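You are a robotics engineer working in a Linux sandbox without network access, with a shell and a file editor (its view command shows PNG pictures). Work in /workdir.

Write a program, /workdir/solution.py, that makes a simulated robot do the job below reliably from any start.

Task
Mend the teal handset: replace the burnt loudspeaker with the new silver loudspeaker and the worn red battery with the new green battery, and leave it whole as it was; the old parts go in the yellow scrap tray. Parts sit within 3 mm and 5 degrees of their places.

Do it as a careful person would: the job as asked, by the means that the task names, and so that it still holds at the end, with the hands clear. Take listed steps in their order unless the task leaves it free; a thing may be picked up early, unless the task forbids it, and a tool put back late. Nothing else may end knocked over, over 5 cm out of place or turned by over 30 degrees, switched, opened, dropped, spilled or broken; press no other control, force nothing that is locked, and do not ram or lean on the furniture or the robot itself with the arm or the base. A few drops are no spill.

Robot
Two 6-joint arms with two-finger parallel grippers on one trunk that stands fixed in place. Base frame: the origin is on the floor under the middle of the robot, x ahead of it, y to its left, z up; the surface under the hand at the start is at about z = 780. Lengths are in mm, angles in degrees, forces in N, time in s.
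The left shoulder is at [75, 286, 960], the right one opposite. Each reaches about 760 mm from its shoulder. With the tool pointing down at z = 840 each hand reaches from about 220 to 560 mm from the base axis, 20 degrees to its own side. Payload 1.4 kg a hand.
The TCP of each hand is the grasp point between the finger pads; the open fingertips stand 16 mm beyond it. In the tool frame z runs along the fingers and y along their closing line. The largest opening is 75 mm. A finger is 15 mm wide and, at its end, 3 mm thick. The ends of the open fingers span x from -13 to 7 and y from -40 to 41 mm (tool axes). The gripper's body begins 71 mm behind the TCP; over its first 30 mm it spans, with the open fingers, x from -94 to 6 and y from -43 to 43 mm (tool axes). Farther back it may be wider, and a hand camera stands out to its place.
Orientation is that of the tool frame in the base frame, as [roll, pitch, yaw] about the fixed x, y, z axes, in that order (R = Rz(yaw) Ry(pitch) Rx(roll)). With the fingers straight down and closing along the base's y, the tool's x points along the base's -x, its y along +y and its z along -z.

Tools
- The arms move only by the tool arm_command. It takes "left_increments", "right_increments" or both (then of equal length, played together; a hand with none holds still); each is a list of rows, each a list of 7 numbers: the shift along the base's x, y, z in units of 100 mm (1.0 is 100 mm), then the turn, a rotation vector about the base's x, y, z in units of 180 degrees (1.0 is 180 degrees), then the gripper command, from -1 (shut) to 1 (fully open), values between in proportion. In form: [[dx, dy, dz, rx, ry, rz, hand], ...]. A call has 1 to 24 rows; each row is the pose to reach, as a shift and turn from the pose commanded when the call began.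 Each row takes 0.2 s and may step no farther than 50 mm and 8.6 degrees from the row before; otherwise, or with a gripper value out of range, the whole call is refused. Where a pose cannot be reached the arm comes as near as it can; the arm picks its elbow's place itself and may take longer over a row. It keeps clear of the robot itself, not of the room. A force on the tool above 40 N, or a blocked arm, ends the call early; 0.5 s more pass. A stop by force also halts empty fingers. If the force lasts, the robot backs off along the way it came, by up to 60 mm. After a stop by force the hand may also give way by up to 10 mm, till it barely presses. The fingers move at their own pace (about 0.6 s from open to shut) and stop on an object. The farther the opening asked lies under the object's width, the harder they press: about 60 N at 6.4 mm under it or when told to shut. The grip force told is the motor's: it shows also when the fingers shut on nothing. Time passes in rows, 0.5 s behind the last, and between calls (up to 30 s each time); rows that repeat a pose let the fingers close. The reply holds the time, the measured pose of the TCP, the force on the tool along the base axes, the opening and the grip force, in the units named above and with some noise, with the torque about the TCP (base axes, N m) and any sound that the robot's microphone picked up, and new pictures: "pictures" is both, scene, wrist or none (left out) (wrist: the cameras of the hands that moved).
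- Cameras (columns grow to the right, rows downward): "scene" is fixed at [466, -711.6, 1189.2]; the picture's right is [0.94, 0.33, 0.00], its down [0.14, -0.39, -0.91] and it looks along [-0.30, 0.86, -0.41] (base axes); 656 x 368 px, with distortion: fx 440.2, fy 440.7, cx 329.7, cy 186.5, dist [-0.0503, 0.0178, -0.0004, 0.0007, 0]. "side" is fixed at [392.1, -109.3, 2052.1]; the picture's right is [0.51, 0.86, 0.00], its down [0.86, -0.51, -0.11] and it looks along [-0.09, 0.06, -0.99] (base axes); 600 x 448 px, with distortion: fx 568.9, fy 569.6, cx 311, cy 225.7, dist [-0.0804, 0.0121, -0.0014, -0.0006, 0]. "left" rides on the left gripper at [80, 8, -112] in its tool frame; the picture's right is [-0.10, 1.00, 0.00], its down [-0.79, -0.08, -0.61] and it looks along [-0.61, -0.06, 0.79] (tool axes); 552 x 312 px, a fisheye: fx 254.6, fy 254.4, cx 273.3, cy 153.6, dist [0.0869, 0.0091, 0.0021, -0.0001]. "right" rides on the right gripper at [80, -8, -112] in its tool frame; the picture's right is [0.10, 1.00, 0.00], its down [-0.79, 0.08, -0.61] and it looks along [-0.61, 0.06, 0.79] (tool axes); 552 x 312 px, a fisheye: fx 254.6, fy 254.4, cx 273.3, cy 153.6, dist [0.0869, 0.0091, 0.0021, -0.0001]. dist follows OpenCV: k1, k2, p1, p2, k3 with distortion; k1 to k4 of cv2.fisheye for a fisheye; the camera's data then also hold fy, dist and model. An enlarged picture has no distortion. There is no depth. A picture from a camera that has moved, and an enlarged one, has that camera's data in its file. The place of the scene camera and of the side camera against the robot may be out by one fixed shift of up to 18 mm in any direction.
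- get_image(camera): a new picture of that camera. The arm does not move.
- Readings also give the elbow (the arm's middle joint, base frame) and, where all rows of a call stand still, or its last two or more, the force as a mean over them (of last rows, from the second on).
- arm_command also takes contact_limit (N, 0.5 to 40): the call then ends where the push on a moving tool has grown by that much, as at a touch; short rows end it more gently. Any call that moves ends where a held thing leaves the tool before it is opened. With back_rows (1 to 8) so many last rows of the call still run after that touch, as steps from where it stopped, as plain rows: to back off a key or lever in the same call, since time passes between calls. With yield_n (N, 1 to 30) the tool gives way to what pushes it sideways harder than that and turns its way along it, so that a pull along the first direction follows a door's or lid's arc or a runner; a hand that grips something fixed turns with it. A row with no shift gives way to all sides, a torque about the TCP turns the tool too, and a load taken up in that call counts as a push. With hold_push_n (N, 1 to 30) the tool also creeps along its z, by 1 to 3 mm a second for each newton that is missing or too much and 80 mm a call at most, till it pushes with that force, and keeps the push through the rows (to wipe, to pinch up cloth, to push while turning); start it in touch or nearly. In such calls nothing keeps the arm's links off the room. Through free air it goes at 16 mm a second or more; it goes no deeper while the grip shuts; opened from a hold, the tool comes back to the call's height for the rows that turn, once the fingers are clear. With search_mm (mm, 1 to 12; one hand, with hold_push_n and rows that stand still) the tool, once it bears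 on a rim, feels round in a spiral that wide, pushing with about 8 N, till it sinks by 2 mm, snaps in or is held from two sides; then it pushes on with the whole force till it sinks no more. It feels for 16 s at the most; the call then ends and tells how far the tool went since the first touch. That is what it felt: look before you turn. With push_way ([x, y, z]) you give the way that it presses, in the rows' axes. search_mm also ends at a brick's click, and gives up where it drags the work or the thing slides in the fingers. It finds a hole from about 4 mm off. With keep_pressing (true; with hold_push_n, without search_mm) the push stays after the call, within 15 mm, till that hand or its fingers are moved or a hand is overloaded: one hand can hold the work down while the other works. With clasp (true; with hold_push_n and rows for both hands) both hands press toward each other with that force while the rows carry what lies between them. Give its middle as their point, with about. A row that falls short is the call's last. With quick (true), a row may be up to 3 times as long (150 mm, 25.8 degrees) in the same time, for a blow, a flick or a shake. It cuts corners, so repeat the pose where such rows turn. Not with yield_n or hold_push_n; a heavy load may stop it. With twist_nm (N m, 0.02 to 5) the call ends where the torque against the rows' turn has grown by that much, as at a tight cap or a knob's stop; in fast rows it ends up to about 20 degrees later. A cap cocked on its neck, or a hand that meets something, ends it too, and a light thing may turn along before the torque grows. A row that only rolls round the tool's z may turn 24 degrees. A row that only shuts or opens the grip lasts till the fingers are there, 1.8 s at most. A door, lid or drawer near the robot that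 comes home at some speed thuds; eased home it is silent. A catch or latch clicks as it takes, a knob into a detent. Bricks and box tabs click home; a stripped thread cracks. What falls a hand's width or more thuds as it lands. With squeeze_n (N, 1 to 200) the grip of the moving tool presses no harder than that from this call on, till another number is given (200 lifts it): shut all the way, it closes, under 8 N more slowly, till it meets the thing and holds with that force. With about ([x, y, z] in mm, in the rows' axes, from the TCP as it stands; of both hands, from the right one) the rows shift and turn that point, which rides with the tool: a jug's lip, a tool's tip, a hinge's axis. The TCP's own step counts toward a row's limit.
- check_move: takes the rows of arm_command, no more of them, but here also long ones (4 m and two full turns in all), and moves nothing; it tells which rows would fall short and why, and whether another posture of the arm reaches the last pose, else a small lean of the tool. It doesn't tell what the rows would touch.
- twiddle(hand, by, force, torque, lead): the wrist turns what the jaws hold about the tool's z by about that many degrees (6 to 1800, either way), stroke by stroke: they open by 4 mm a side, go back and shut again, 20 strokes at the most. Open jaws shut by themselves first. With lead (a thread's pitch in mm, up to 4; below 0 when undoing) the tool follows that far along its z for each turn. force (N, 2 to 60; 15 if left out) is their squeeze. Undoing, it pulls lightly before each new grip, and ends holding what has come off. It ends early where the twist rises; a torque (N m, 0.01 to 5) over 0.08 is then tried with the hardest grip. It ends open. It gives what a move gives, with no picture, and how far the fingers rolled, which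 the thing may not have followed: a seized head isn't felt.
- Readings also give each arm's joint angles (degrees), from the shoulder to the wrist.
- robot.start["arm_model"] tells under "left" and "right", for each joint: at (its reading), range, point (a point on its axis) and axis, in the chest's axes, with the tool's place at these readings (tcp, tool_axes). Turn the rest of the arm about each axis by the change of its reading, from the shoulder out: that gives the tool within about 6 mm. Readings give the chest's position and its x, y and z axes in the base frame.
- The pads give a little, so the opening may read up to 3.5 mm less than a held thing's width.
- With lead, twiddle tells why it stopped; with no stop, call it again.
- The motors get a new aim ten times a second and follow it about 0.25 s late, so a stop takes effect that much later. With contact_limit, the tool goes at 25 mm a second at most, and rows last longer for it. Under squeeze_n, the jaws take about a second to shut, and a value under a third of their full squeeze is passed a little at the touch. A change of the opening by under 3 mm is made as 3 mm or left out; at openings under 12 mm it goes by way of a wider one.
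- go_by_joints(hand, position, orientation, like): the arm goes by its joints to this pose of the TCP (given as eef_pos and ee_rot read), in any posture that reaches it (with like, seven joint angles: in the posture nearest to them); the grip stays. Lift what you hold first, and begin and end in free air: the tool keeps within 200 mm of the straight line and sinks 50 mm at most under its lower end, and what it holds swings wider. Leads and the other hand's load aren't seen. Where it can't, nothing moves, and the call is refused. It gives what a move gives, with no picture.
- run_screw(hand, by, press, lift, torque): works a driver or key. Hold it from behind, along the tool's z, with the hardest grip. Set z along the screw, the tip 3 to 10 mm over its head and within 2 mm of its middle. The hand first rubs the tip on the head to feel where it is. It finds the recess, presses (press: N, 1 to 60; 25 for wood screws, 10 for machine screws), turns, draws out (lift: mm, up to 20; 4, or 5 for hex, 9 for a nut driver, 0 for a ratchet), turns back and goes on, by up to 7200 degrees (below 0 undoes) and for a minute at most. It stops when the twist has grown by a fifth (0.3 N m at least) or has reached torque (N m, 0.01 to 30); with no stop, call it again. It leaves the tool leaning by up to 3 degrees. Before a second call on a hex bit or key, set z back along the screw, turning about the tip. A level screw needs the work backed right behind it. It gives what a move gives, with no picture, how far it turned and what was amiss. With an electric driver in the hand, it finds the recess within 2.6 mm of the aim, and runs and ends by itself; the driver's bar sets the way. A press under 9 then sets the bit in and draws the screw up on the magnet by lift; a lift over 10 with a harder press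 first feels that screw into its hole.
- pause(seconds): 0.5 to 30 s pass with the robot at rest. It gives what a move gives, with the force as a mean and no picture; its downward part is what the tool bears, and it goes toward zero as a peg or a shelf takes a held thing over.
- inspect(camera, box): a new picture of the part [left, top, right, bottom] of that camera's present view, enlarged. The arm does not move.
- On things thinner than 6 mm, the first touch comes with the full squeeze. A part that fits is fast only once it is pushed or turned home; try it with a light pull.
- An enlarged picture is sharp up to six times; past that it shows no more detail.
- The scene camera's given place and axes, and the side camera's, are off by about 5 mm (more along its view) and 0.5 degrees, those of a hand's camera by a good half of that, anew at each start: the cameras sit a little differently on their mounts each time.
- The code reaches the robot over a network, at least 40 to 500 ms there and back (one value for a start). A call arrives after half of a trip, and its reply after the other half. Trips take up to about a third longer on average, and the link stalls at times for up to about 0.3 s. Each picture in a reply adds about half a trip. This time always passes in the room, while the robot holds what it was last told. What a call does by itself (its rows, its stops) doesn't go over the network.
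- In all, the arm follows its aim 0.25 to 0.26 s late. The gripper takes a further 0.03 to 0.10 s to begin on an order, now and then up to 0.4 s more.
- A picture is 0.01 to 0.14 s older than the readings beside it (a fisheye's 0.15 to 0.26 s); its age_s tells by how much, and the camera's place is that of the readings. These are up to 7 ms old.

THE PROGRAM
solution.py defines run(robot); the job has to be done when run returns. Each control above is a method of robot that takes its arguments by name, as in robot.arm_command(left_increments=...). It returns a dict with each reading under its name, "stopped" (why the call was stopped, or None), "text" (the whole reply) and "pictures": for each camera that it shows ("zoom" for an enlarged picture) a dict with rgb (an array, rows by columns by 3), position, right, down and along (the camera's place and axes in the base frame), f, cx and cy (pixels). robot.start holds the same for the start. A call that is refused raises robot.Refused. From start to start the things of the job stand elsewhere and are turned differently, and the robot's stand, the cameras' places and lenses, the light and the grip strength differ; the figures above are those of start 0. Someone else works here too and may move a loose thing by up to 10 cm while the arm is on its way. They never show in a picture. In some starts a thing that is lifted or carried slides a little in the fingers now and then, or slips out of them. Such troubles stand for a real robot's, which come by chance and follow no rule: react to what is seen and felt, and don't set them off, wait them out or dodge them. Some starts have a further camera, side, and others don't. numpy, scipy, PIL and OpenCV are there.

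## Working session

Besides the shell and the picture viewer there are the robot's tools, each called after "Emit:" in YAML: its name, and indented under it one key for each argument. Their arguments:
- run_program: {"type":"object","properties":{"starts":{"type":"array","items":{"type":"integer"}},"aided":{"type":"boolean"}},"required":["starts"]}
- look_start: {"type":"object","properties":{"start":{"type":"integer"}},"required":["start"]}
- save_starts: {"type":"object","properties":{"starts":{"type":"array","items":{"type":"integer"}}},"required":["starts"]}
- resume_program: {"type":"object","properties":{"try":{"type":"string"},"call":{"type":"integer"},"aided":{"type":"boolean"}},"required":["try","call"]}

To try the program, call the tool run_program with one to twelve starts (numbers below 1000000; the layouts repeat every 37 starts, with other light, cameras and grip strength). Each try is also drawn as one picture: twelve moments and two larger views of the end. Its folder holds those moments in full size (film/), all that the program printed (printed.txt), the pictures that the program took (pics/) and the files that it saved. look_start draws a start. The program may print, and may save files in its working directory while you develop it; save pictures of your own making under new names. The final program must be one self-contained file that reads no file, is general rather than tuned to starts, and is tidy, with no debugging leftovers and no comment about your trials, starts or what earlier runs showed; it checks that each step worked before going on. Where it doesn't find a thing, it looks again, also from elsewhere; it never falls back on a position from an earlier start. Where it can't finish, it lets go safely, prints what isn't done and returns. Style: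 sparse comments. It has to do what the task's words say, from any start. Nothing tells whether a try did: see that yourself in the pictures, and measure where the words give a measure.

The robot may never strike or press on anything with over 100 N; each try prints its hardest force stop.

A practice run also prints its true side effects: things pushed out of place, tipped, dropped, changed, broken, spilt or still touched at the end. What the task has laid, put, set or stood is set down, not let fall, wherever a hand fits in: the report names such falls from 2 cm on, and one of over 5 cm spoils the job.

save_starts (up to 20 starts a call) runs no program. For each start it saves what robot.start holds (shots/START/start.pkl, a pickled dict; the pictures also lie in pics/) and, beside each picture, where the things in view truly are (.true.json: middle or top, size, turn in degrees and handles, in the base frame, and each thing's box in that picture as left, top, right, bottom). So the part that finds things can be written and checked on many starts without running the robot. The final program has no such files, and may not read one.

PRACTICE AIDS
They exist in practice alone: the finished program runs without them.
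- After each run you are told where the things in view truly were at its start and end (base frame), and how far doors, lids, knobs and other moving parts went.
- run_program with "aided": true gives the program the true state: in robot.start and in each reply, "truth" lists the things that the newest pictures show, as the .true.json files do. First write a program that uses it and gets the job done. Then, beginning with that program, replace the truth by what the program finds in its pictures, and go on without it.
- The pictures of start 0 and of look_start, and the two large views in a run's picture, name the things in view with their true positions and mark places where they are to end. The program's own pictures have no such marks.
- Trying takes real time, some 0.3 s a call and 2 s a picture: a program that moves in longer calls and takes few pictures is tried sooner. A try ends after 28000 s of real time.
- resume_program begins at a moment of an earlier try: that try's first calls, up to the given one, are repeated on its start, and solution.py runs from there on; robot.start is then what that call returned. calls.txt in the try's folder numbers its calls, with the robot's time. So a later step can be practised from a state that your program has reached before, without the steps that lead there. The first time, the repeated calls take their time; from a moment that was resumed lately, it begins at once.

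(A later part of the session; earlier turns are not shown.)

Emit:
run_program:
  starts: [24,25,26,27,28,29,30,31,32,33]

```text
start 24: the program ran to its end; ended at 680 s after 561 calls; force stops 0; side effects: none; picture: runs/067_start24/film.png
truly, at the start (base frame, mm): silver loudspeaker middle [372.0, -113.0, 797.0], turned -98.0 degrees; green battery middle [363.0, -171.0, 797.0], turned -98.0 degrees; teal handset middle [410.0, 50.0, 797.0], turned -90.0 degrees; inner frame middle [410.0, 50.0, 805.0], turned -90.0 degrees; teal cover middle [410.0, 50.0, 809.0], turned -90.0 degrees; yellow scrap tray top [405.0, 240.0, 784.0], turned -90.0 degrees; spares block middle [361.0, -148.0, 787.0], turned -98.0 degrees; steel phone holder middle [410.0, 50.0, 789.0], turned -90.0 degrees; yellow scrap tray middle [405.0, 240.0, 790.0], turned -90.0 degrees; speaker board middle [525.0, 50.0, 781.0], turned -90.0 degrees; soldering iron middle [565.0, 176.0, 811.0], turned 0.0 degrees; iron rest middle [565.0, 185.0, 800.0], turned -90.0 degrees; brass wool middle [675.0, 150.0, 794.0]; brass wool pot middle [675.0, 150.0, 795.0], turned -90.0 degrees
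truly, at the end (base frame, mm): silver loudspeaker middle [410.0, 92.0, 800.0], turned -90.0 degrees; green battery middle [410.0, 41.0, 806.0], turned -90.0 degrees; teal handset middle [410.0, 50.0, 797.0], turned -90.0 degrees; inner frame middle [410.0, 50.0, 805.0], turned -90.0 degrees; teal cover middle [410.0, 50.0, 809.0], turned -90.0 degrees; burnt loudspeaker middle [404.0, 275.0, 787.0], turned -90.0 degrees; worn red battery middle [404.0, 222.0, 787.0], turned -90.0 degrees; yellow scrap tray top [405.0, 240.0, 784.0], turned -90.0 degrees; yellow scrap tray middle [405.0, 240.0, 790.0], turned -90.0 degrees; iron cord middle [552.0, 448.0, 786.0]; spares block middle [361.0, -148.0, 787.0], turned -98.0 degrees; SIM adapter middle [632.0, 473.0, 781.0], turned 4.0 degrees
The handset is mended and the old parts are in the scrap tray.

start 25: the program ran to its end; ended at 530 s after 536 calls; force stops 0; side effects: none; picture: runs/067_start25/film.png
truly, at the start (base frame, mm): silver loudspeaker middle [272.0, -107.0, 797.0], turned -65.0 degrees; green battery middle [296.0, -160.0, 797.0], turned -65.0 degrees; teal handset middle [360.0, 50.0, 797.0], turned -90.0 degrees; inner frame middle [360.0, 50.0, 805.0], turned -90.0 degrees; teal cover middle [360.0, 50.0, 809.0], turned -90.0 degrees; yellow scrap tray top [355.0, 240.0, 784.0], turned -90.0 degrees; spares block middle [282.0, -142.0, 787.0], turned -65.0 degrees; steel phone holder middle [360.0, 50.0, 789.0], turned -90.0 degrees; yellow scrap tray middle [355.0, 240.0, 790.0], turned -90.0 degrees; soldering iron middle [515.0, 176.0, 811.0], turned 0.0 degrees; speaker board middle [475.0, 50.0, 781.0], turned -90.0 degrees; iron rest middle [515.0,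 185.0, 800.0], turned -90.0 degrees; brass wool middle [625.0, 150.0, 794.0]; brass wool pot middle [625.0, 150.0, 795.0], turned -90.0 degrees; screw dish middle [645.0, 250.0, 787.0], turned -90.0 degrees; yellow cloth middle [661.0, -184.0, 783.0], its own corners [[580.0, -112.0, 787.0], [590.0, -259.0, 783.0], [737.0, -254.0, 784.0], [724.0, -111.0, 783.0]], 100% lying open
truly, at the end (base frame, mm): silver loudspeaker middle [360.0, 91.0, 800.0], turned -90.0 degrees; green battery middle [360.0, 40.0, 806.0], turned -90.0 degrees; teal handset middle [360.0, 49.0, 797.0], turned -90.0 degrees; inner frame middle [360.0, 49.0, 805.0], turned -90.0 degrees; teal cover middle [360.0, 49.0, 809.0], turned -90.0 degrees; burnt loudspeaker middle [355.0, 277.0, 787.0], turned -90.0 degrees; worn red battery middle [355.0, 224.0, 787.0], turned -90.0 degrees; yellow scrap tray top [355.0, 240.0, 784.0], turned -90.0 degrees; iron cord middle [502.0, 448.0, 786.0]; yellow scrap tray middle [355.0, 240.0, 790.0], turned -90.0 degrees; SIM adapter middle [582.0, 473.0, 781.0], turned 4.0 degrees; station heat knob middle [599.0, 464.0, 807.0], turned to -120.0 degrees (shut -120.0, open 120.0); spares block middle [282.0, -142.0, 787.0], turned -65.0 degrees; plastic card middle [616.0, 506.0, 780.0], turned -178.0 degrees; soldering iron middle [515.0, 176.0, 811.0], turned 0.0 degrees; sticker film middle [628.0, 554.0, 781.0], turned -166.0 degrees
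truly, parts that move: station heat knob turns from -120 (shut) to 120 (open) degrees: -120 at the start, -120 to -120 on the way, -120 at the end; top drawer slides from 0 (shut) to 273 (open) mm: 0 at the start, 0 to 0 on the way, 0 at the end
Trouble: the cover does not lie in its seat.
The handset is mended and the old parts are in the scrap tray.

start 26: the program ran to its end; ended at 884 s after 674 calls; force stops 0; side effects: none; picture: runs/067_start26/film.png
truly, at the start (base frame, mm): silver loudspeaker middle [492.0, -214.0, 797.0], turned -111.0 degrees; green battery middle [471.0, -268.0, 797.0], turned -111.0 degrees; teal handset middle [460.0, -50.0, 797.0], turned -90.0 degrees; inner frame middle [460.0, -50.0, 805.0], turned -90.0 degrees; teal cover middle [460.0, -50.0, 809.0], turned -90.0 degrees; yellow scrap tray top [455.0, 140.0, 784.0], turned -90.0 degrees; spares block middle [473.0, -246.0, 787.0], turned -111.0 degrees; yellow scrap tray middle [455.0, 140.0, 790.0], turned -90.0 degrees; steel phone holder middle [460.0, -50.0, 789.0], turned -90.0 degrees; speaker board middle [575.0, -50.0, 781.0], turned -90.0 degrees; soldering iron middle [615.0, 76.0, 811.0], turned 0.0 degrees; iron rest middle [615.0, 85.0, 800.0], turned -90.0 degrees
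truly, at the end (base frame, mm): silver loudspeaker middle [459.0, -6.0, 800.0], turned -91.0 degrees; green battery middle [459.0, -57.0, 806.0], turned -90.0 degrees; teal handset middle [458.0, -47.0, 797.0], turned -90.0 degrees; inner frame middle [458.0, -47.0, 805.0], turned -90.0 degrees; teal cover middle [458.0, -47.0, 809.0], turned -90.0 degrees; burnt loudspeaker middle [455.0, 177.0, 787.0], turned -80.0 degrees; worn red battery middle [455.0, 126.0, 787.0], turned -90.0 degrees; yellow scrap tray top [456.0, 140.0, 784.0], turned -90.0 degrees; spares block middle [473.0, -246.0, 787.0], turned -111.0 degrees; iron cord middle [602.0, 348.0, 786.0]; yellow scrap tray middle [456.0, 140.0, 790.0], turned -90.0 degrees
truly, parts that move: station heat knob turns from -120 (shut) to 120 (open) degrees: -120 at the start, -120 to -120 on the way, -120 at the end; top drawer slides from 0 (shut) to 273 (open) mm: 0 at the start, 0 to 0 on the way, 0 at the end
Trouble: the burnt loudspeaker is not where it was.
The handset is mended and the old parts are in the scrap tray.

start 27: the program ran to its end; ended at 693 s after 615 calls; force stops 0; side effects: none; picture: runs/067_start27/film.png
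truly, at the start (base frame, mm): silver loudspeaker middle [421.0, -270.0, 797.0], turned -88.0 degrees; green battery middle [423.0, -328.0, 797.0], turned -88.0 degrees; teal handset middle [510.0, -100.0, 797.0], turned -90.0 degrees; inner frame middle [510.0, -100.0, 805.0], turned -90.0 degrees; teal cover middle [510.0, -100.0, 809.0], turned -90.0 degrees; yellow scrap tray top [505.0, 90.0, 784.0], turned -90.0 degrees; spares block middle [416.0, -307.0, 787.0], turned -88.0 degrees; steel phone holder middle [510.0, -100.0, 789.0], turned -90.0 degrees; yellow scrap tray middle [505.0, 90.0, 790.0], turned -90.0 degrees; speaker board middle [625.0, -100.0, 781.0], turned -90.0 degrees; soldering iron middle [665.0, 26.0, 811.0], turned 0.0 degrees
truly, at the end (base frame, mm): silver loudspeaker middle [508.0, -59.0, 800.0], turned -90.0 degrees; green battery middle [508.0, -110.0, 806.0], turned -90.0 degrees; teal handset middle [509.0, -101.0, 797.0], turned -90.0 degrees; inner frame middle [509.0, -101.0, 805.0], turned -90.0 degrees; teal cover middle [509.0, -101.0, 809.0], turned -90.0 degrees; burnt loudspeaker middle [506.0, 128.0, 787.0], turned -91.0 degrees; worn red battery middle [508.0, 74.0, 787.0], turned -90.0 degrees; yellow scrap tray top [505.0, 90.0, 784.0], turned -90.0 degrees; spares block middle [416.0, -307.0, 787.0], turned -88.0 degrees
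truly, parts that move: top drawer slides from 0 (shut) to 273 (open) mm: 0 at the start, 0 to 0 on the way, 0 at the end; station heat knob turns from -120 (shut) to 120 (open) degrees: -120 at the start, -120 to -120 on the way, -120 at the end
Trouble: the burnt loudspeaker is not where it was.
The handset is mended and the old parts are in the scrap tray.

start 28: the program ran to its end; ended at 494 s after 412 calls; force stops 0; side effects: none; picture: runs/067_start28/film.png
truly, at the start (base frame, mm): silver loudspeaker middle [558.0, -59.0, 797.0], turned -76.0 degrees; green battery middle [572.0, -115.0, 797.0], turned -76.0 degrees; teal handset middle [510.0, 100.0, 797.0], turned -90.0 degrees; inner frame middle [510.0, 100.0, 805.0], turned -90.0 degrees; teal cover middle [510.0, 100.0, 809.0], turned -90.0 degrees; yellow scrap tray top [505.0, 290.0, 784.0], turned -90.0 degrees; steel phone holder middle [510.0, 100.0, 789.0], turned -90.0 degrees; spares block middle [561.0, -95.0, 787.0], turned -76.0 degrees; yellow scrap tray middle [505.0, 290.0, 790.0], turned -90.0 degrees; speaker board middle [625.0, 100.0, 781.0], turned -90.0 degrees
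truly, at the end (base frame, mm): silver loudspeaker middle [510.0, 142.0, 800.0], turned -91.0 degrees; green battery middle [572.0, -115.0, 797.0], turned -76.0 degrees; teal handset middle [510.0, 100.0, 797.0], turned -90.0 degrees; inner frame middle [510.0, 100.0, 805.0], turned -90.0 degrees; teal cover middle [407.0, 303.0, 784.0], turned -90.0 degrees; burnt loudspeaker middle [505.0, 327.0, 787.0], turned -91.0 degrees; worn red battery middle [505.0, 278.0, 787.0], turned -90.0 degrees; yellow scrap tray top [505.0, 290.0, 784.0], turned -90.0 degrees; yellow scrap tray middle [505.0, 290.0, 790.0], turned -90.0 degrees; iron cord middle [652.0, 498.0, 786.0]
truly, parts that move: station heat knob turns from -120 (shut) to 120 (open) degrees: -120 at the start, -120 to -120 on the way, -120 at the end; top drawer slides from 0 (shut) to 273 (open) mm: 0 at the start, 0 to 0 on the way, 0 at the end
Trouble: the green battery is out of reach.
Trouble: the green battery is out of reach.
Trouble: the green battery is out of reach.
Trouble: the green battery is out of reach.
Trouble: the green battery is out of reach.
Trouble: the green battery is out of reach.
Trouble: the green battery is out of reach.
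Trouble: the green battery is out of reach.
Not done: fit the green battery; fit the cover.

start 29: the program ran to its end; ended at 846 s after 648 calls; force stops 0; side effects: none; picture: runs/067_start29/film.png
truly, at the start (base frame, mm): silver loudspeaker middle [580.0, -281.0, 797.0], turned -109.0 degrees; green battery middle [561.0, -336.0, 797.0], turned -109.0 degrees; teal handset middle [510.0, -100.0, 797.0], turned -90.0 degrees; inner frame middle [510.0, -100.0, 805.0], turned -90.0 degrees; teal cover middle [510.0, -100.0, 809.0], turned -90.0 degrees; yellow scrap tray top [505.0, 90.0, 784.0], turned -90.0 degrees; yellow scrap tray middle [505.0, 90.0, 790.0], turned -90.0 degrees; steel phone holder middle [510.0, -100.0, 789.0], turned -90.0 degrees; spares block middle [563.0, -313.0, 787.0], turned -109.0 degrees; speaker board middle [625.0, -100.0, 781.0], turned -90.0 degrees; soldering iron middle [665.0, 26.0, 811.0], turned 0.0 degrees; iron rest middle [665.0, 35.0, 800.0], turned -90.0 degrees
truly, at the end (base frame, mm): silver loudspeaker middle [511.0, -59.0, 800.0], turned -92.0 degrees; green battery middle [511.0, -110.0, 806.0], turned -90.0 degrees; teal handset middle [511.0, -101.0, 797.0], turned -90.0 degrees; inner frame middle [511.0, -101.0, 805.0], turned -90.0 degrees; teal cover middle [511.0, -101.0, 809.0], turned -90.0 degrees; burnt loudspeaker middle [509.0, 121.0, 787.0], turned -95.0 degrees; worn red battery middle [508.0, 78.0, 787.0], turned -88.0 degrees; yellow scrap tray top [505.0, 90.0, 784.0], turned -90.0 degrees; spares block middle [563.0, -313.0, 787.0], turned -109.0 degrees
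truly, parts that move: station heat knob turns from -120 (shut) to 120 (open) degrees: -120 at the start, -120 to -120 on the way, -120 at the end; top drawer slides from 0 (shut) to 273 (open) mm: 0 at the start, 0 to 0 on the way, 0 at the end
The handset is mended and the old parts are in the scrap tray.

start 30: the program ran to its end; ended at 646 s after 515 calls; force stops 0; side effects: none; picture: runs/067_start30/film.png
truly, at the start (base frame, mm): silver loudspeaker middle [379.0, -69.0, 797.0], turned -115.0 degrees; green battery middle [354.0, -121.0, 797.0], turned -115.0 degrees; teal handset middle [410.0, 100.0, 797.0], turned -90.0 degrees; inner frame middle [410.0, 100.0, 805.0], turned -90.0 degrees; teal cover middle [410.0, 100.0, 809.0], turned -90.0 degrees; yellow scrap tray top [405.0, 290.0, 784.0], turned -90.0 degrees; spares block middle [358.0, -99.0, 787.0], turned -115.0 degrees; yellow scrap tray middle [405.0, 290.0, 790.0], turned -90.0 degrees; steel phone holder middle [410.0, 100.0, 789.0], turned -90.0 degrees; soldering iron middle [565.0, 226.0, 811.0], turned 0.0 degrees; iron rest middle [565.0, 235.0, 800.0], turned -90.0 degrees; speaker board middle [525.0, 100.0, 781.0], turned -90.0 degrees; brass wool middle [675.0, 200.0, 794.0]; brass wool pot middle [675.0, 200.0, 795.0], turned -90.0 degrees; iron cord middle [552.0, 498.0, 786.0]; screw dish middle [695.0, 300.0, 787.0], turned -90.0 degrees
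truly, at the end (base frame, mm): silver loudspeaker middle [410.0, 141.0, 800.0], turned -91.0 degrees; green battery middle [409.0, 90.0, 806.0], turned -90.0 degrees; teal handset middle [410.0, 99.0, 797.0], turned -90.0 degrees; inner frame middle [410.0, 99.0, 805.0], turned -90.0 degrees; teal cover middle [410.0, 99.0, 809.0], turned -90.0 degrees; burnt loudspeaker middle [405.0, 329.0, 787.0], turned -92.0 degrees; worn red battery middle [406.0, 274.0, 787.0], turned -90.0 degrees; yellow scrap tray top [405.0, 290.0, 784.0], turned -90.0 degrees; yellow scrap tray middle [405.0, 290.0, 790.0], turned -90.0 degrees; iron cord middle [552.0, 498.0, 786.0]; soldering iron middle [565.0, 226.0, 811.0], turned 0.0 degrees; spares block middle [358.0, -99.0, 787.0], turned -115.0 degrees; iron rest middle [565.0, 235.0, 800.0], turned -90.0 degrees; steel phone holder middle [410.0, 99.0, 789.0], turned -90.0 degrees
The handset is mended and the old parts are in the scrap tray.

start 31: the program ran to its end; ended at 646 s after 581 calls; force stops 0; side effects: none; picture: runs/067_start31/film.png
truly, at the start (base frame, mm): silver loudspeaker middle [368.0, -225.0, 797.0], turned -70.0 degrees; green battery middle [388.0, -279.0, 797.0], turned -70.0 degrees; teal handset middle [460.0, -50.0, 797.0], turned -90.0 degrees; inner frame middle [460.0, -50.0, 805.0], turned -90.0 degrees; teal cover middle [460.0, -50.0, 809.0], turned -90.0 degrees; yellow scrap tray top [455.0, 140.0, 784.0], turned -90.0 degrees; spares block middle [375.0, -260.0, 787.0], turned -70.0 degrees; steel phone holder middle [460.0, -50.0, 789.0], turned -90.0 degrees; yellow scrap tray middle [455.0, 140.0, 790.0], turned -90.0 degrees; speaker board middle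 [575.0, -50.0, 781.0], turned -90.0 degrees; soldering iron middle [615.0, 76.0, 811.0], turned 0.0 degrees; iron rest middle [615.0, 85.0, 800.0], turned -90.0 degrees
truly, at the end (base frame, mm): silver loudspeaker middle [460.0, -8.0, 800.0], turned -90.0 degrees; green battery middle [459.0, -59.0, 806.0], turned -90.0 degrees; teal handset middle [460.0, -50.0, 797.0], turned -90.0 degrees; inner frame middle [460.0, -50.0, 805.0], turned -90.0 degrees; teal cover middle [460.0, -50.0, 809.0], turned -90.0 degrees; burnt loudspeaker middle [455.0, 177.0, 787.0], turned -92.0 degrees; worn red battery middle [455.0, 130.0, 787.0], turned -90.0 degrees; yellow scrap tray top [455.0, 140.0, 784.0], turned -90.0 degrees; spares block middle [375.0, -261.0, 787.0], turned -70.0 degrees; iron cord middle [602.0, 348.0, 786.0]; yellow scrap tray middle [455.0, 140.0, 790.0], turned -90.0 degrees
truly, parts that move: top drawer slides from 0 (shut) to 273 (open) mm: 0 at the start, 0 to 0 on the way, 0 at the end
The handset is mended and the old parts are in the scrap tray.

start 32: the program ran to its end; ended at 606 s after 530 calls; force stops 0; side effects: none; picture: runs/067_start32/film.png
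truly, at the start (base frame, mm): silver loudspeaker middle [474.0, -175.0, 797.0], turned -125.0 degrees; green battery middle [440.0, -222.0, 797.0], turned -125.0 degrees; teal handset middle [460.0, 0.0, 797.0], turned -90.0 degrees; inner frame middle [460.0, 0.0, 805.0], turned -90.0 degrees; teal cover middle [460.0, 0.0, 809.0], turned -90.0 degrees; yellow scrap tray top [455.0, 190.0, 784.0], turned -90.0 degrees; spares block middle [448.0, -201.0, 787.0], turned -125.0 degrees; steel phone holder middle [460.0, 0.0, 789.0], turned -90.0 degrees; yellow scrap tray middle [455.0, 190.0, 790.0], turned -90.0 degrees; speaker board middle [575.0, 0.0, 781.0], turned -90.0 degrees; soldering iron middle [615.0, 126.0, 811.0], turned 0.0 degrees; iron rest middle [615.0, 135.0, 800.0], turned -90.0 degrees
truly, at the end (base frame, mm): silver loudspeaker middle [459.0, 43.0, 800.0], turned -89.0 degrees; green battery middle [459.0, -9.0, 806.0], turned -90.0 degrees; teal handset middle [459.0, 0.0, 797.0], turned -90.0 degrees; inner frame middle [459.0, 0.0, 805.0], turned -90.0 degrees; teal cover middle [459.0, 0.0, 809.0], turned -90.0 degrees; burnt loudspeaker middle [455.0, 226.0, 787.0], turned -90.0 degrees; worn red battery middle [455.0, 176.0, 787.0], turned -90.0 degrees; yellow scrap tray top [455.0, 190.0, 784.0], turned -90.0 degrees; spares block middle [448.0, -201.0, 787.0], turned -125.0 degrees; iron cord middle [602.0, 398.0, 786.0]; yellow scrap tray middle [455.0, 190.0, 790.0], turned -90.0 degrees
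truly, parts that move: station heat knob turns from -120 (shut) to 120 (open) degrees: -120 at the start, -120 to -120 on the way, -120 at the end; top drawer slides from 0 (shut) to 273 (open) mm: 0 at the start, 0 to 0 on the way, 0 at the end
The handset is mended and the old parts are in the scrap tray.

start 33: the program ran to its end; ended at 626 s after 543 calls; force stops 0; side effects: none; picture: runs/067_start33/film.png
truly, at the start (base frame, mm): silver loudspeaker middle [476.0, -71.0, 797.0], turned -112.0 degrees; green battery middle [454.0, -125.0, 797.0], turned -112.0 degrees; teal handset middle [410.0, 100.0, 797.0], turned -90.0 degrees; inner frame middle [410.0, 100.0, 805.0], turned -90.0 degrees; teal cover middle [410.0, 100.0, 809.0], turned -90.0 degrees; yellow scrap tray top [405.0, 290.0, 784.0], turned -90.0 degrees; steel phone holder middle [410.0, 100.0, 789.0], turned -90.0 degrees; yellow scrap tray middle [405.0, 290.0, 790.0], turned -90.0 degrees; speaker board middle [525.0, 100.0, 781.0], turned -90.0 degrees; soldering iron middle [565.0, 226.0, 811.0], turned 0.0 degrees; iron rest middle [565.0, 235.0, 800.0], turned -90.0 degrees; spares block middle [457.0, -102.0, 787.0], turned -112.0 degrees
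truly, at the end (base frame, mm): silver loudspeaker middle [410.0, 142.0, 800.0], turned -91.0 degrees; green battery middle [410.0, 91.0, 806.0], turned -90.0 degrees; teal handset middle [410.0, 100.0, 797.0], turned -90.0 degrees; inner frame middle [410.0, 100.0, 805.0], turned -90.0 degrees; teal cover middle [410.0, 100.0, 809.0], turned -90.0 degrees; burnt loudspeaker middle [406.0, 326.0, 787.0], turned -90.0 degrees; worn red battery middle [405.0, 274.0, 787.0], turned -90.0 degrees; yellow scrap tray top [405.0, 290.0, 784.0], turned -90.0 degrees; yellow scrap tray middle [405.0, 290.0, 790.0], turned -90.0 degrees; iron cord middle [552.0, 498.0, 786.0]; soldering iron middle [565.0, 226.0, 811.0], turned 0.0 degrees; SIM adapter middle [632.0, 523.0, 781.0], turned 4.0 degrees; iron rest middle [565.0, 235.0, 800.0], turned -90.0 degrees; steel phone holder middle [410.0, 100.0, 789.0], turned -90.0 degrees; plastic card middle [666.0, 556.0, 780.0], turned -178.0 degrees; spares block middle [457.0, -102.0, 787.0], turned -112.0 degrees
Trouble: the cover is not where it was.
Trouble: the cover has been moved.
The handset is mended and the old parts are in the scrap tray.
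```

```bash
cd /workdir && ls && wc -l src/*.py && md5sum solution.py && cat src/c_hand.py
```

```text
__pycache__
b.sh
camtool.py
dev
mont.py
ov.py
pics
pre.sh
runs
shots
solution.py
src
src_old1
src_old2
src_old3
src_old4
start0
x.sh
  300 src/a_core.py
  111 src/b_models.py
  291 src/c_hand.py
  616 src/d_job.py
 1318 total
46f3a35afcf71ccb632413444fa0ba76  solution.py

# ---------------------------------------------------------------- hands

CARRY = 43
STILL = np.zeros(6)


class Hand:
    """One arm. Its `pose` is that of the middle between the fingers' flat ends."""

    def __init__(self, robot, side):
        self.robot, self.side = robot, side
        self.sign = 1 if side == 'left' else -1
        self.offset, self.bend, self.tip = np.eye(4), np.eye(4), shift(z=16)
        self.grip, self.settled, self.resting, self.helping = 1.0, True, False, False
        self.load, self.held, self.stuck, self.pushed = None, None, False, STILL
        self.seen_low, self.snapped = 0.0, False
        self.read(robot.start)
        self.aim, self.samples = self.tool, 1
        arm = robot.start['arm_model'][side]
        used = [j for j, (low, high) in enumerate(arm['range']) if high > low]
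        self.axes, self.points, self.home_angles, self.limits = (
            np.array(arm[key], float)[used] for key in ('axis', 'point', 'at', 'range'))
        self.home = pose(np.transpose(arm['tool_axes']), arm['tcp'])
        self.chest = np.array(robot.start['chest position'])
        self.eye = View(robot.start['pictures'][side])
        self.mount = inv(self.tool) @ self.eye.camera

    def read(self, reply):
        axes = Rotation.from_euler('xyz', reply[self.side + '_ee_rot'], degrees=True).as_matrix()
        self.tool = pose(axes, reply[self.side + '_eef_pos'])
        self.force = np.array(reply[self.side + '_wrist_force'])
        self.opening = reply[self.side + '_opening']
        self.snapped |= 'snap' in reply['text']
        return reply

    @property
    def frame(self):
        """The tool's pose with the known errors of the readings taken out."""
        return self.offset @ self.tool @ self.bend

    @property
    def pose(self):
        return self.frame @ self.tip

    def reading_for(self, goal):
        return inv(self.offset) @ goal @ inv(self.bend @ self.tip)

    def straighten(self, seen, yaw):
        """Learn the wrist's error from a level thing, and return where that thing then is."""
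        wrist = self.frame @ shift(z=-150)
        swing = moved(wrist, np.r_[0, 0, 0, rotvec(turn(z=yaw) @ inv(seen))]) @ inv(wrist)
        self.bend = self.bend @ inv(self.frame) @ swing @ self.frame
        return swing @ seen

    def play(self, rows, **options):
        """Rows of shift (mm) and turn (degrees) from the pose commanded now."""
        sent = [[float(v) for v in (*np.divide(row[:3], 100), *np.divide(row[3:], 180), self.grip)] for row in rows]
        reply = self.read(self.robot.arm_command(**{self.side + '_increments': sent}, **options))
        self.resting = False
        if reply['stopped'] or 'out of reach' in reply['text']:
            self.aim, self.samples = self.tool, 0
        else:
            self.aim = moved(self.aim, rows[-1])
        self.settled = False
        self.check_load()
        return reply

    def check_load(self):
        part = self.load
        if part:
            part.pose = self.pose @ inv(self.held)
            if self.opening < part.width - 4:
                part.pose = part.pose if self.stuck else part.lying(part.pose)
                self.load, self.stuck = None, False
                raise Trouble(f'the {part.name} slipped out of the fingers')

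    def settle(self):
        """Wait till the arm has come to rest."""
        for _ in range(0 if self.settled else 5):
            before = self.tool
            self.read(self.robot.pause(seconds=0.5))
            if norm(difference(before, self.tool) * (1, 1, 1, 3, 3, 3)) < 0.8:
                break
        self.settled = True
        self.check_load()

    def move(self, goal, step=35.0):
        """Go through free air. The joints stick and slip, so the commanded pose is averaged over moves."""
        way = difference(self.aim, self.reading_for(goal))
        count = int(np.clip(np.ceil(max(norm(way[:3]) / step, norm(way[3:]) / 7.5)), 1, 24))
        if self.play([way * (k + 1) / count for k in range(count)])['stopped']:
            raise Trouble(f'the {self.side} hand was stopped on its way')
        self.settle()
        lag = difference(self.aim, self.tool)
        self.samples = 1 if norm(lag[:3]) > 5 else min(self.samples + 1, 3)
        self.aim = moved(self.aim, lag / self.samples)

    def nudge(self, way, rows=2, **options):
        """Shift the commanded pose, also against what the hand touches."""
        way = np.r_[way, STILL][:6]
        return self.play([way * min(1, (k + 1) / rows) for k in range(rows + 1)], **options)

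    def clear_height(self):
        if self.load:
            return TABLE + CARRY + self.held[2, 3] - self.load.bottom
        return TABLE + 70

    def rise(self):
        lack = self.clear_height() - self.pose[2, 3]
        if lack > 4:
            self.move(shift(z=lack) @ self.pose, step=10 if self.load else 25)

    def travel(self, goal):
        """Go over the things on the table to the goal, or to the clear height above it."""
        self.rise()
        goal = shift(z=max(0, self.clear_height() - goal[2, 3])) @ goal
        for _ in range(2):
            if norm(difference(self.pose, goal)) > 4:
                self.move(goal, step=20 if self.load else 35)

    def rest(self):
        if not self.resting:
            self.travel(shift(260, 480 * self.sign, TABLE + 170) @ self.grasp(0, 0, 0, 30))
            self.resting = True

    def open(self, width):
        self.grip = float(np.clip(width / 37.5 - 1, -1, 1))
        self.play([STILL] * 2)

    def close_on(self, part):
        """Grip a part; where the fingers catch on its wider seat, try a little higher."""
        for _ in range(5):
            self.grip, self.seen_low = -1.0, 0.0
            self.play([STILL] * 3, squeeze_n=part.squeeze)
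            excess = self.opening - part.width
            if abs(excess) < 1.3:
                return
            self.open(part.spread)
            if excess < 0:
                break
            self.creep_up(0.7)
        raise Trouble(f'the grip on the {part.name} was not right')

    def creep_up(self, rise):
        top = self.pose[2, 3] + rise
        for _ in range(8):
            if self.pose[2, 3] < top:
                self.nudge((0, 0, 1))

    def deepen(self, part):
        """Slide the grip down a part's sides till the fingertips stand on something."""
        self.open(part.width + 3.5)
        self.push(np.array([0, 0, -1.5]), 5, 9)
        self.close_on(part)

    def touch_down(self):
        """Sink till what the hand holds stands on something."""
        for _ in range(5):
            before = self.pose[2, 3]
            if self.nudge((0, 0, -24), 12, contact_limit=10)['stopped'] and before - self.pose[2, 3] < 2:
                return
            if self.pose[2, 3] < TABLE - 20:
                break
        raise Trouble('nothing to set the part down on')

    def release(self):
        part, self.load, self.stuck = self.load, None, False
        self.open(part.spread)
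        self.rise()

    def strain(self, way):
        """Nudge against something, keeping count of how far."""
        reply = self.nudge(way)
        self.pushed = STILL if reply['stopped'] else self.pushed + np.r_[way, STILL][:6]
        return reply

    def push(self, way, force, depth):
        """Press on step by step, up to a force or a snap, and tell whether it snapped."""
        self.snapped = False
        while norm(self.pushed) < depth and not self.snapped:
            reply = self.strain(way)
            if reply['stopped'] or 'out of reach' in reply['text'] or self.force[2] > force:
                break
        return self.snapped

    def bear_down(self, ahead, force):
        """Press down with leaning fingers, so that they do not skid and the soft wrist does not sag."""
        start = self.tool
        for _ in range(15):
            thrust, enough = -self.force @ ahead, self.force[2] > force
            if enough and thrust < 6:
                break
            back = 3.3 + 0.4 * np.clip(thrust - 1, -4, 10)
            self.strain(np.r_[-back * ahead - (0, 0, 0 if enough else 5), difference(self.tool, start)[3:].clip(-2, 2)])

    def pull(self, force):
        """Pull upwards step by step, up to a force, and tell whether the load came free."""
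        start = self.pose[2, 3]
        while self.stuck and self.pushed[2] < 40 and self.pose[2, 3] < start + 9:
            reply = self.strain((0, 0, 2.5))
            if 'pop' in reply['text'] or (self.pose[2, 3] > start + 5 and abs(self.force[2]) < 5):
                self.stuck, self.pushed = False, STILL
            elif reply['stopped'] or -self.force[2] > force:
                break
        self.ease()
        return not self.stuck

    def ease(self):
        """Take back the push or pull."""
        back, self.pushed = -self.pushed * (0.85, 0.85, 1, 1, 1, 1), STILL
        if back.any():
            self.nudge(back, int(norm(back) / 6) + 1)
            self.aim, self.samples = self.tool, 0

    def view(self, picture):
        view = View(picture)
        view.camera = self.frame @ inv(self.tool) @ view.camera
        self.hide_in(view)
        return view

    def hide_in(self, view):
        view.hidden += [apply(inv(view.camera) @ self.pose, solid) for solid in finger_solids(self.opening)]

    def look_around(self):
        return self.view(self.robot.get_image(camera=self.side)['pictures'][self.side])

    def look(self, points, margin=14):
        """An enlarged picture of these points."""
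        self.settle()
        u = self.eye.pixels(apply(inv(self.frame @ self.mount), points))
        margin = np.maximum(margin, 36 - np.ptp(u, axis=0) / 2)
        low = np.clip(u.min(0) - margin, 0, self.eye.size - 40)
        high = np.clip(u.max(0) + margin, low + 40, self.eye.size)
        return self.view(self.robot.inspect(camera=self.side, box=[float(v) for v in (*low, *high)])['pictures']['zoom'])

    def raised(self, part, T, rise):
        """A part's pose, slid along the camera's line of sight till it is so much higher."""
        ray = (self.frame @ self.mount)[:3, 3] - apply(T, part.middle)
        return shift(*(ray * rise / ray[2])) @ T

    def find_tips(self):
        """Measure where the fingertips are for the camera, against a plain teal spot."""
        self.open(24)
        view = self.look(apply(self.pose, [(x, y, 0) for x in (-22, 18) for y in (-25, 25)]), 0)
        view.hidden = []
        found = max((fit(view, pad_edges(self.opening), self.pose @ shift(x=x), (60, 40, 30, 20, 10, 6, 3), stiff=100)
                     for x in (-9, -3, 3)), key=merit)
        tip = inv(self.frame) @ found.pose
        if found.share < 0.75 or norm(tip[:3, 3] - (0, 0, 16)) > 15:
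            raise Trouble(f'the {self.side} fingertips were not made out')
        self.tip = shift(*tip[:3, 3])

    def grasp(self, y, z, lean, yaw=0):
        """Pose of the fingers across a part, with their lowest corner at z. They lean away from the camera."""
        above = shift(0, y, z + 5.3 * np.sin(np.radians(lean))) @ turn(z=self.sign * (yaw - 90)) @ DOWN
        return above @ shift(x=-min(0.12 * lean, 2.4)) @ turn(y=-lean)

    def angles(self, tool):
        """The joint angles at which the tool reads this pose, or None."""
        goal, q = shift(*-self.chest) @ tool, np.array([30.0, 45, 70, 60, 90, -45])
        for _ in range(25):
            T, lines = np.eye(4), []
            for axis, point, angle in zip(self.axes, self.points, q - self.home_angles):
                lines.append((T[:3, :3] @ axis, apply(T, point)))
                spin = cv2.Rodrigues(axis * np.radians(angle))[0]
                T = T @ pose(spin, point - spin @ point)
            T = T @ self.home
            miss = difference(T, goal) * (1, 1, 1, 3, 3, 3)
            if norm(miss) < 0.5:
                return q
            axes, points = np.array(lines).transpose(1, 0, 2)
            J = np.c_[np.radians(np.cross(axes, T[:3, 3] - points)), 3 * axes].T
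            q = q + np.linalg.solve(J.T @ J + 0.05 * np.eye(len(q)), J.T @ miss).clip(-15, 15)
        return None

    def reaches(self, goal, spare=0):
        """Whether the arm takes this pose with its elbow bent and its joints, as read and in truth, off their stops."""
        for tool, slack in ((goal @ inv(self.tip), 8 + spare), (self.reading_for(goal), 4)):
            q = self.angles(tool)
            if q is None or q[2] < 38 or (q < self.limits[:, 0] + slack).any() or (q > self.limits[:, 1] - slack).any():
                return False
        return True

    def lean_for(self, places, y, z, yaw=0, most=40, spare=0):
        """The least lean with which a part can be gripped at all these places, and lifted."""
        for lean in range(0, most + 1, 2):
            grasp = self.grasp(y, z, lean, yaw)
            if all(self.reaches(shift(z=h) @ place @ grasp, spare) for h in (30, 0) for place in places):
                return lean
        return None
```

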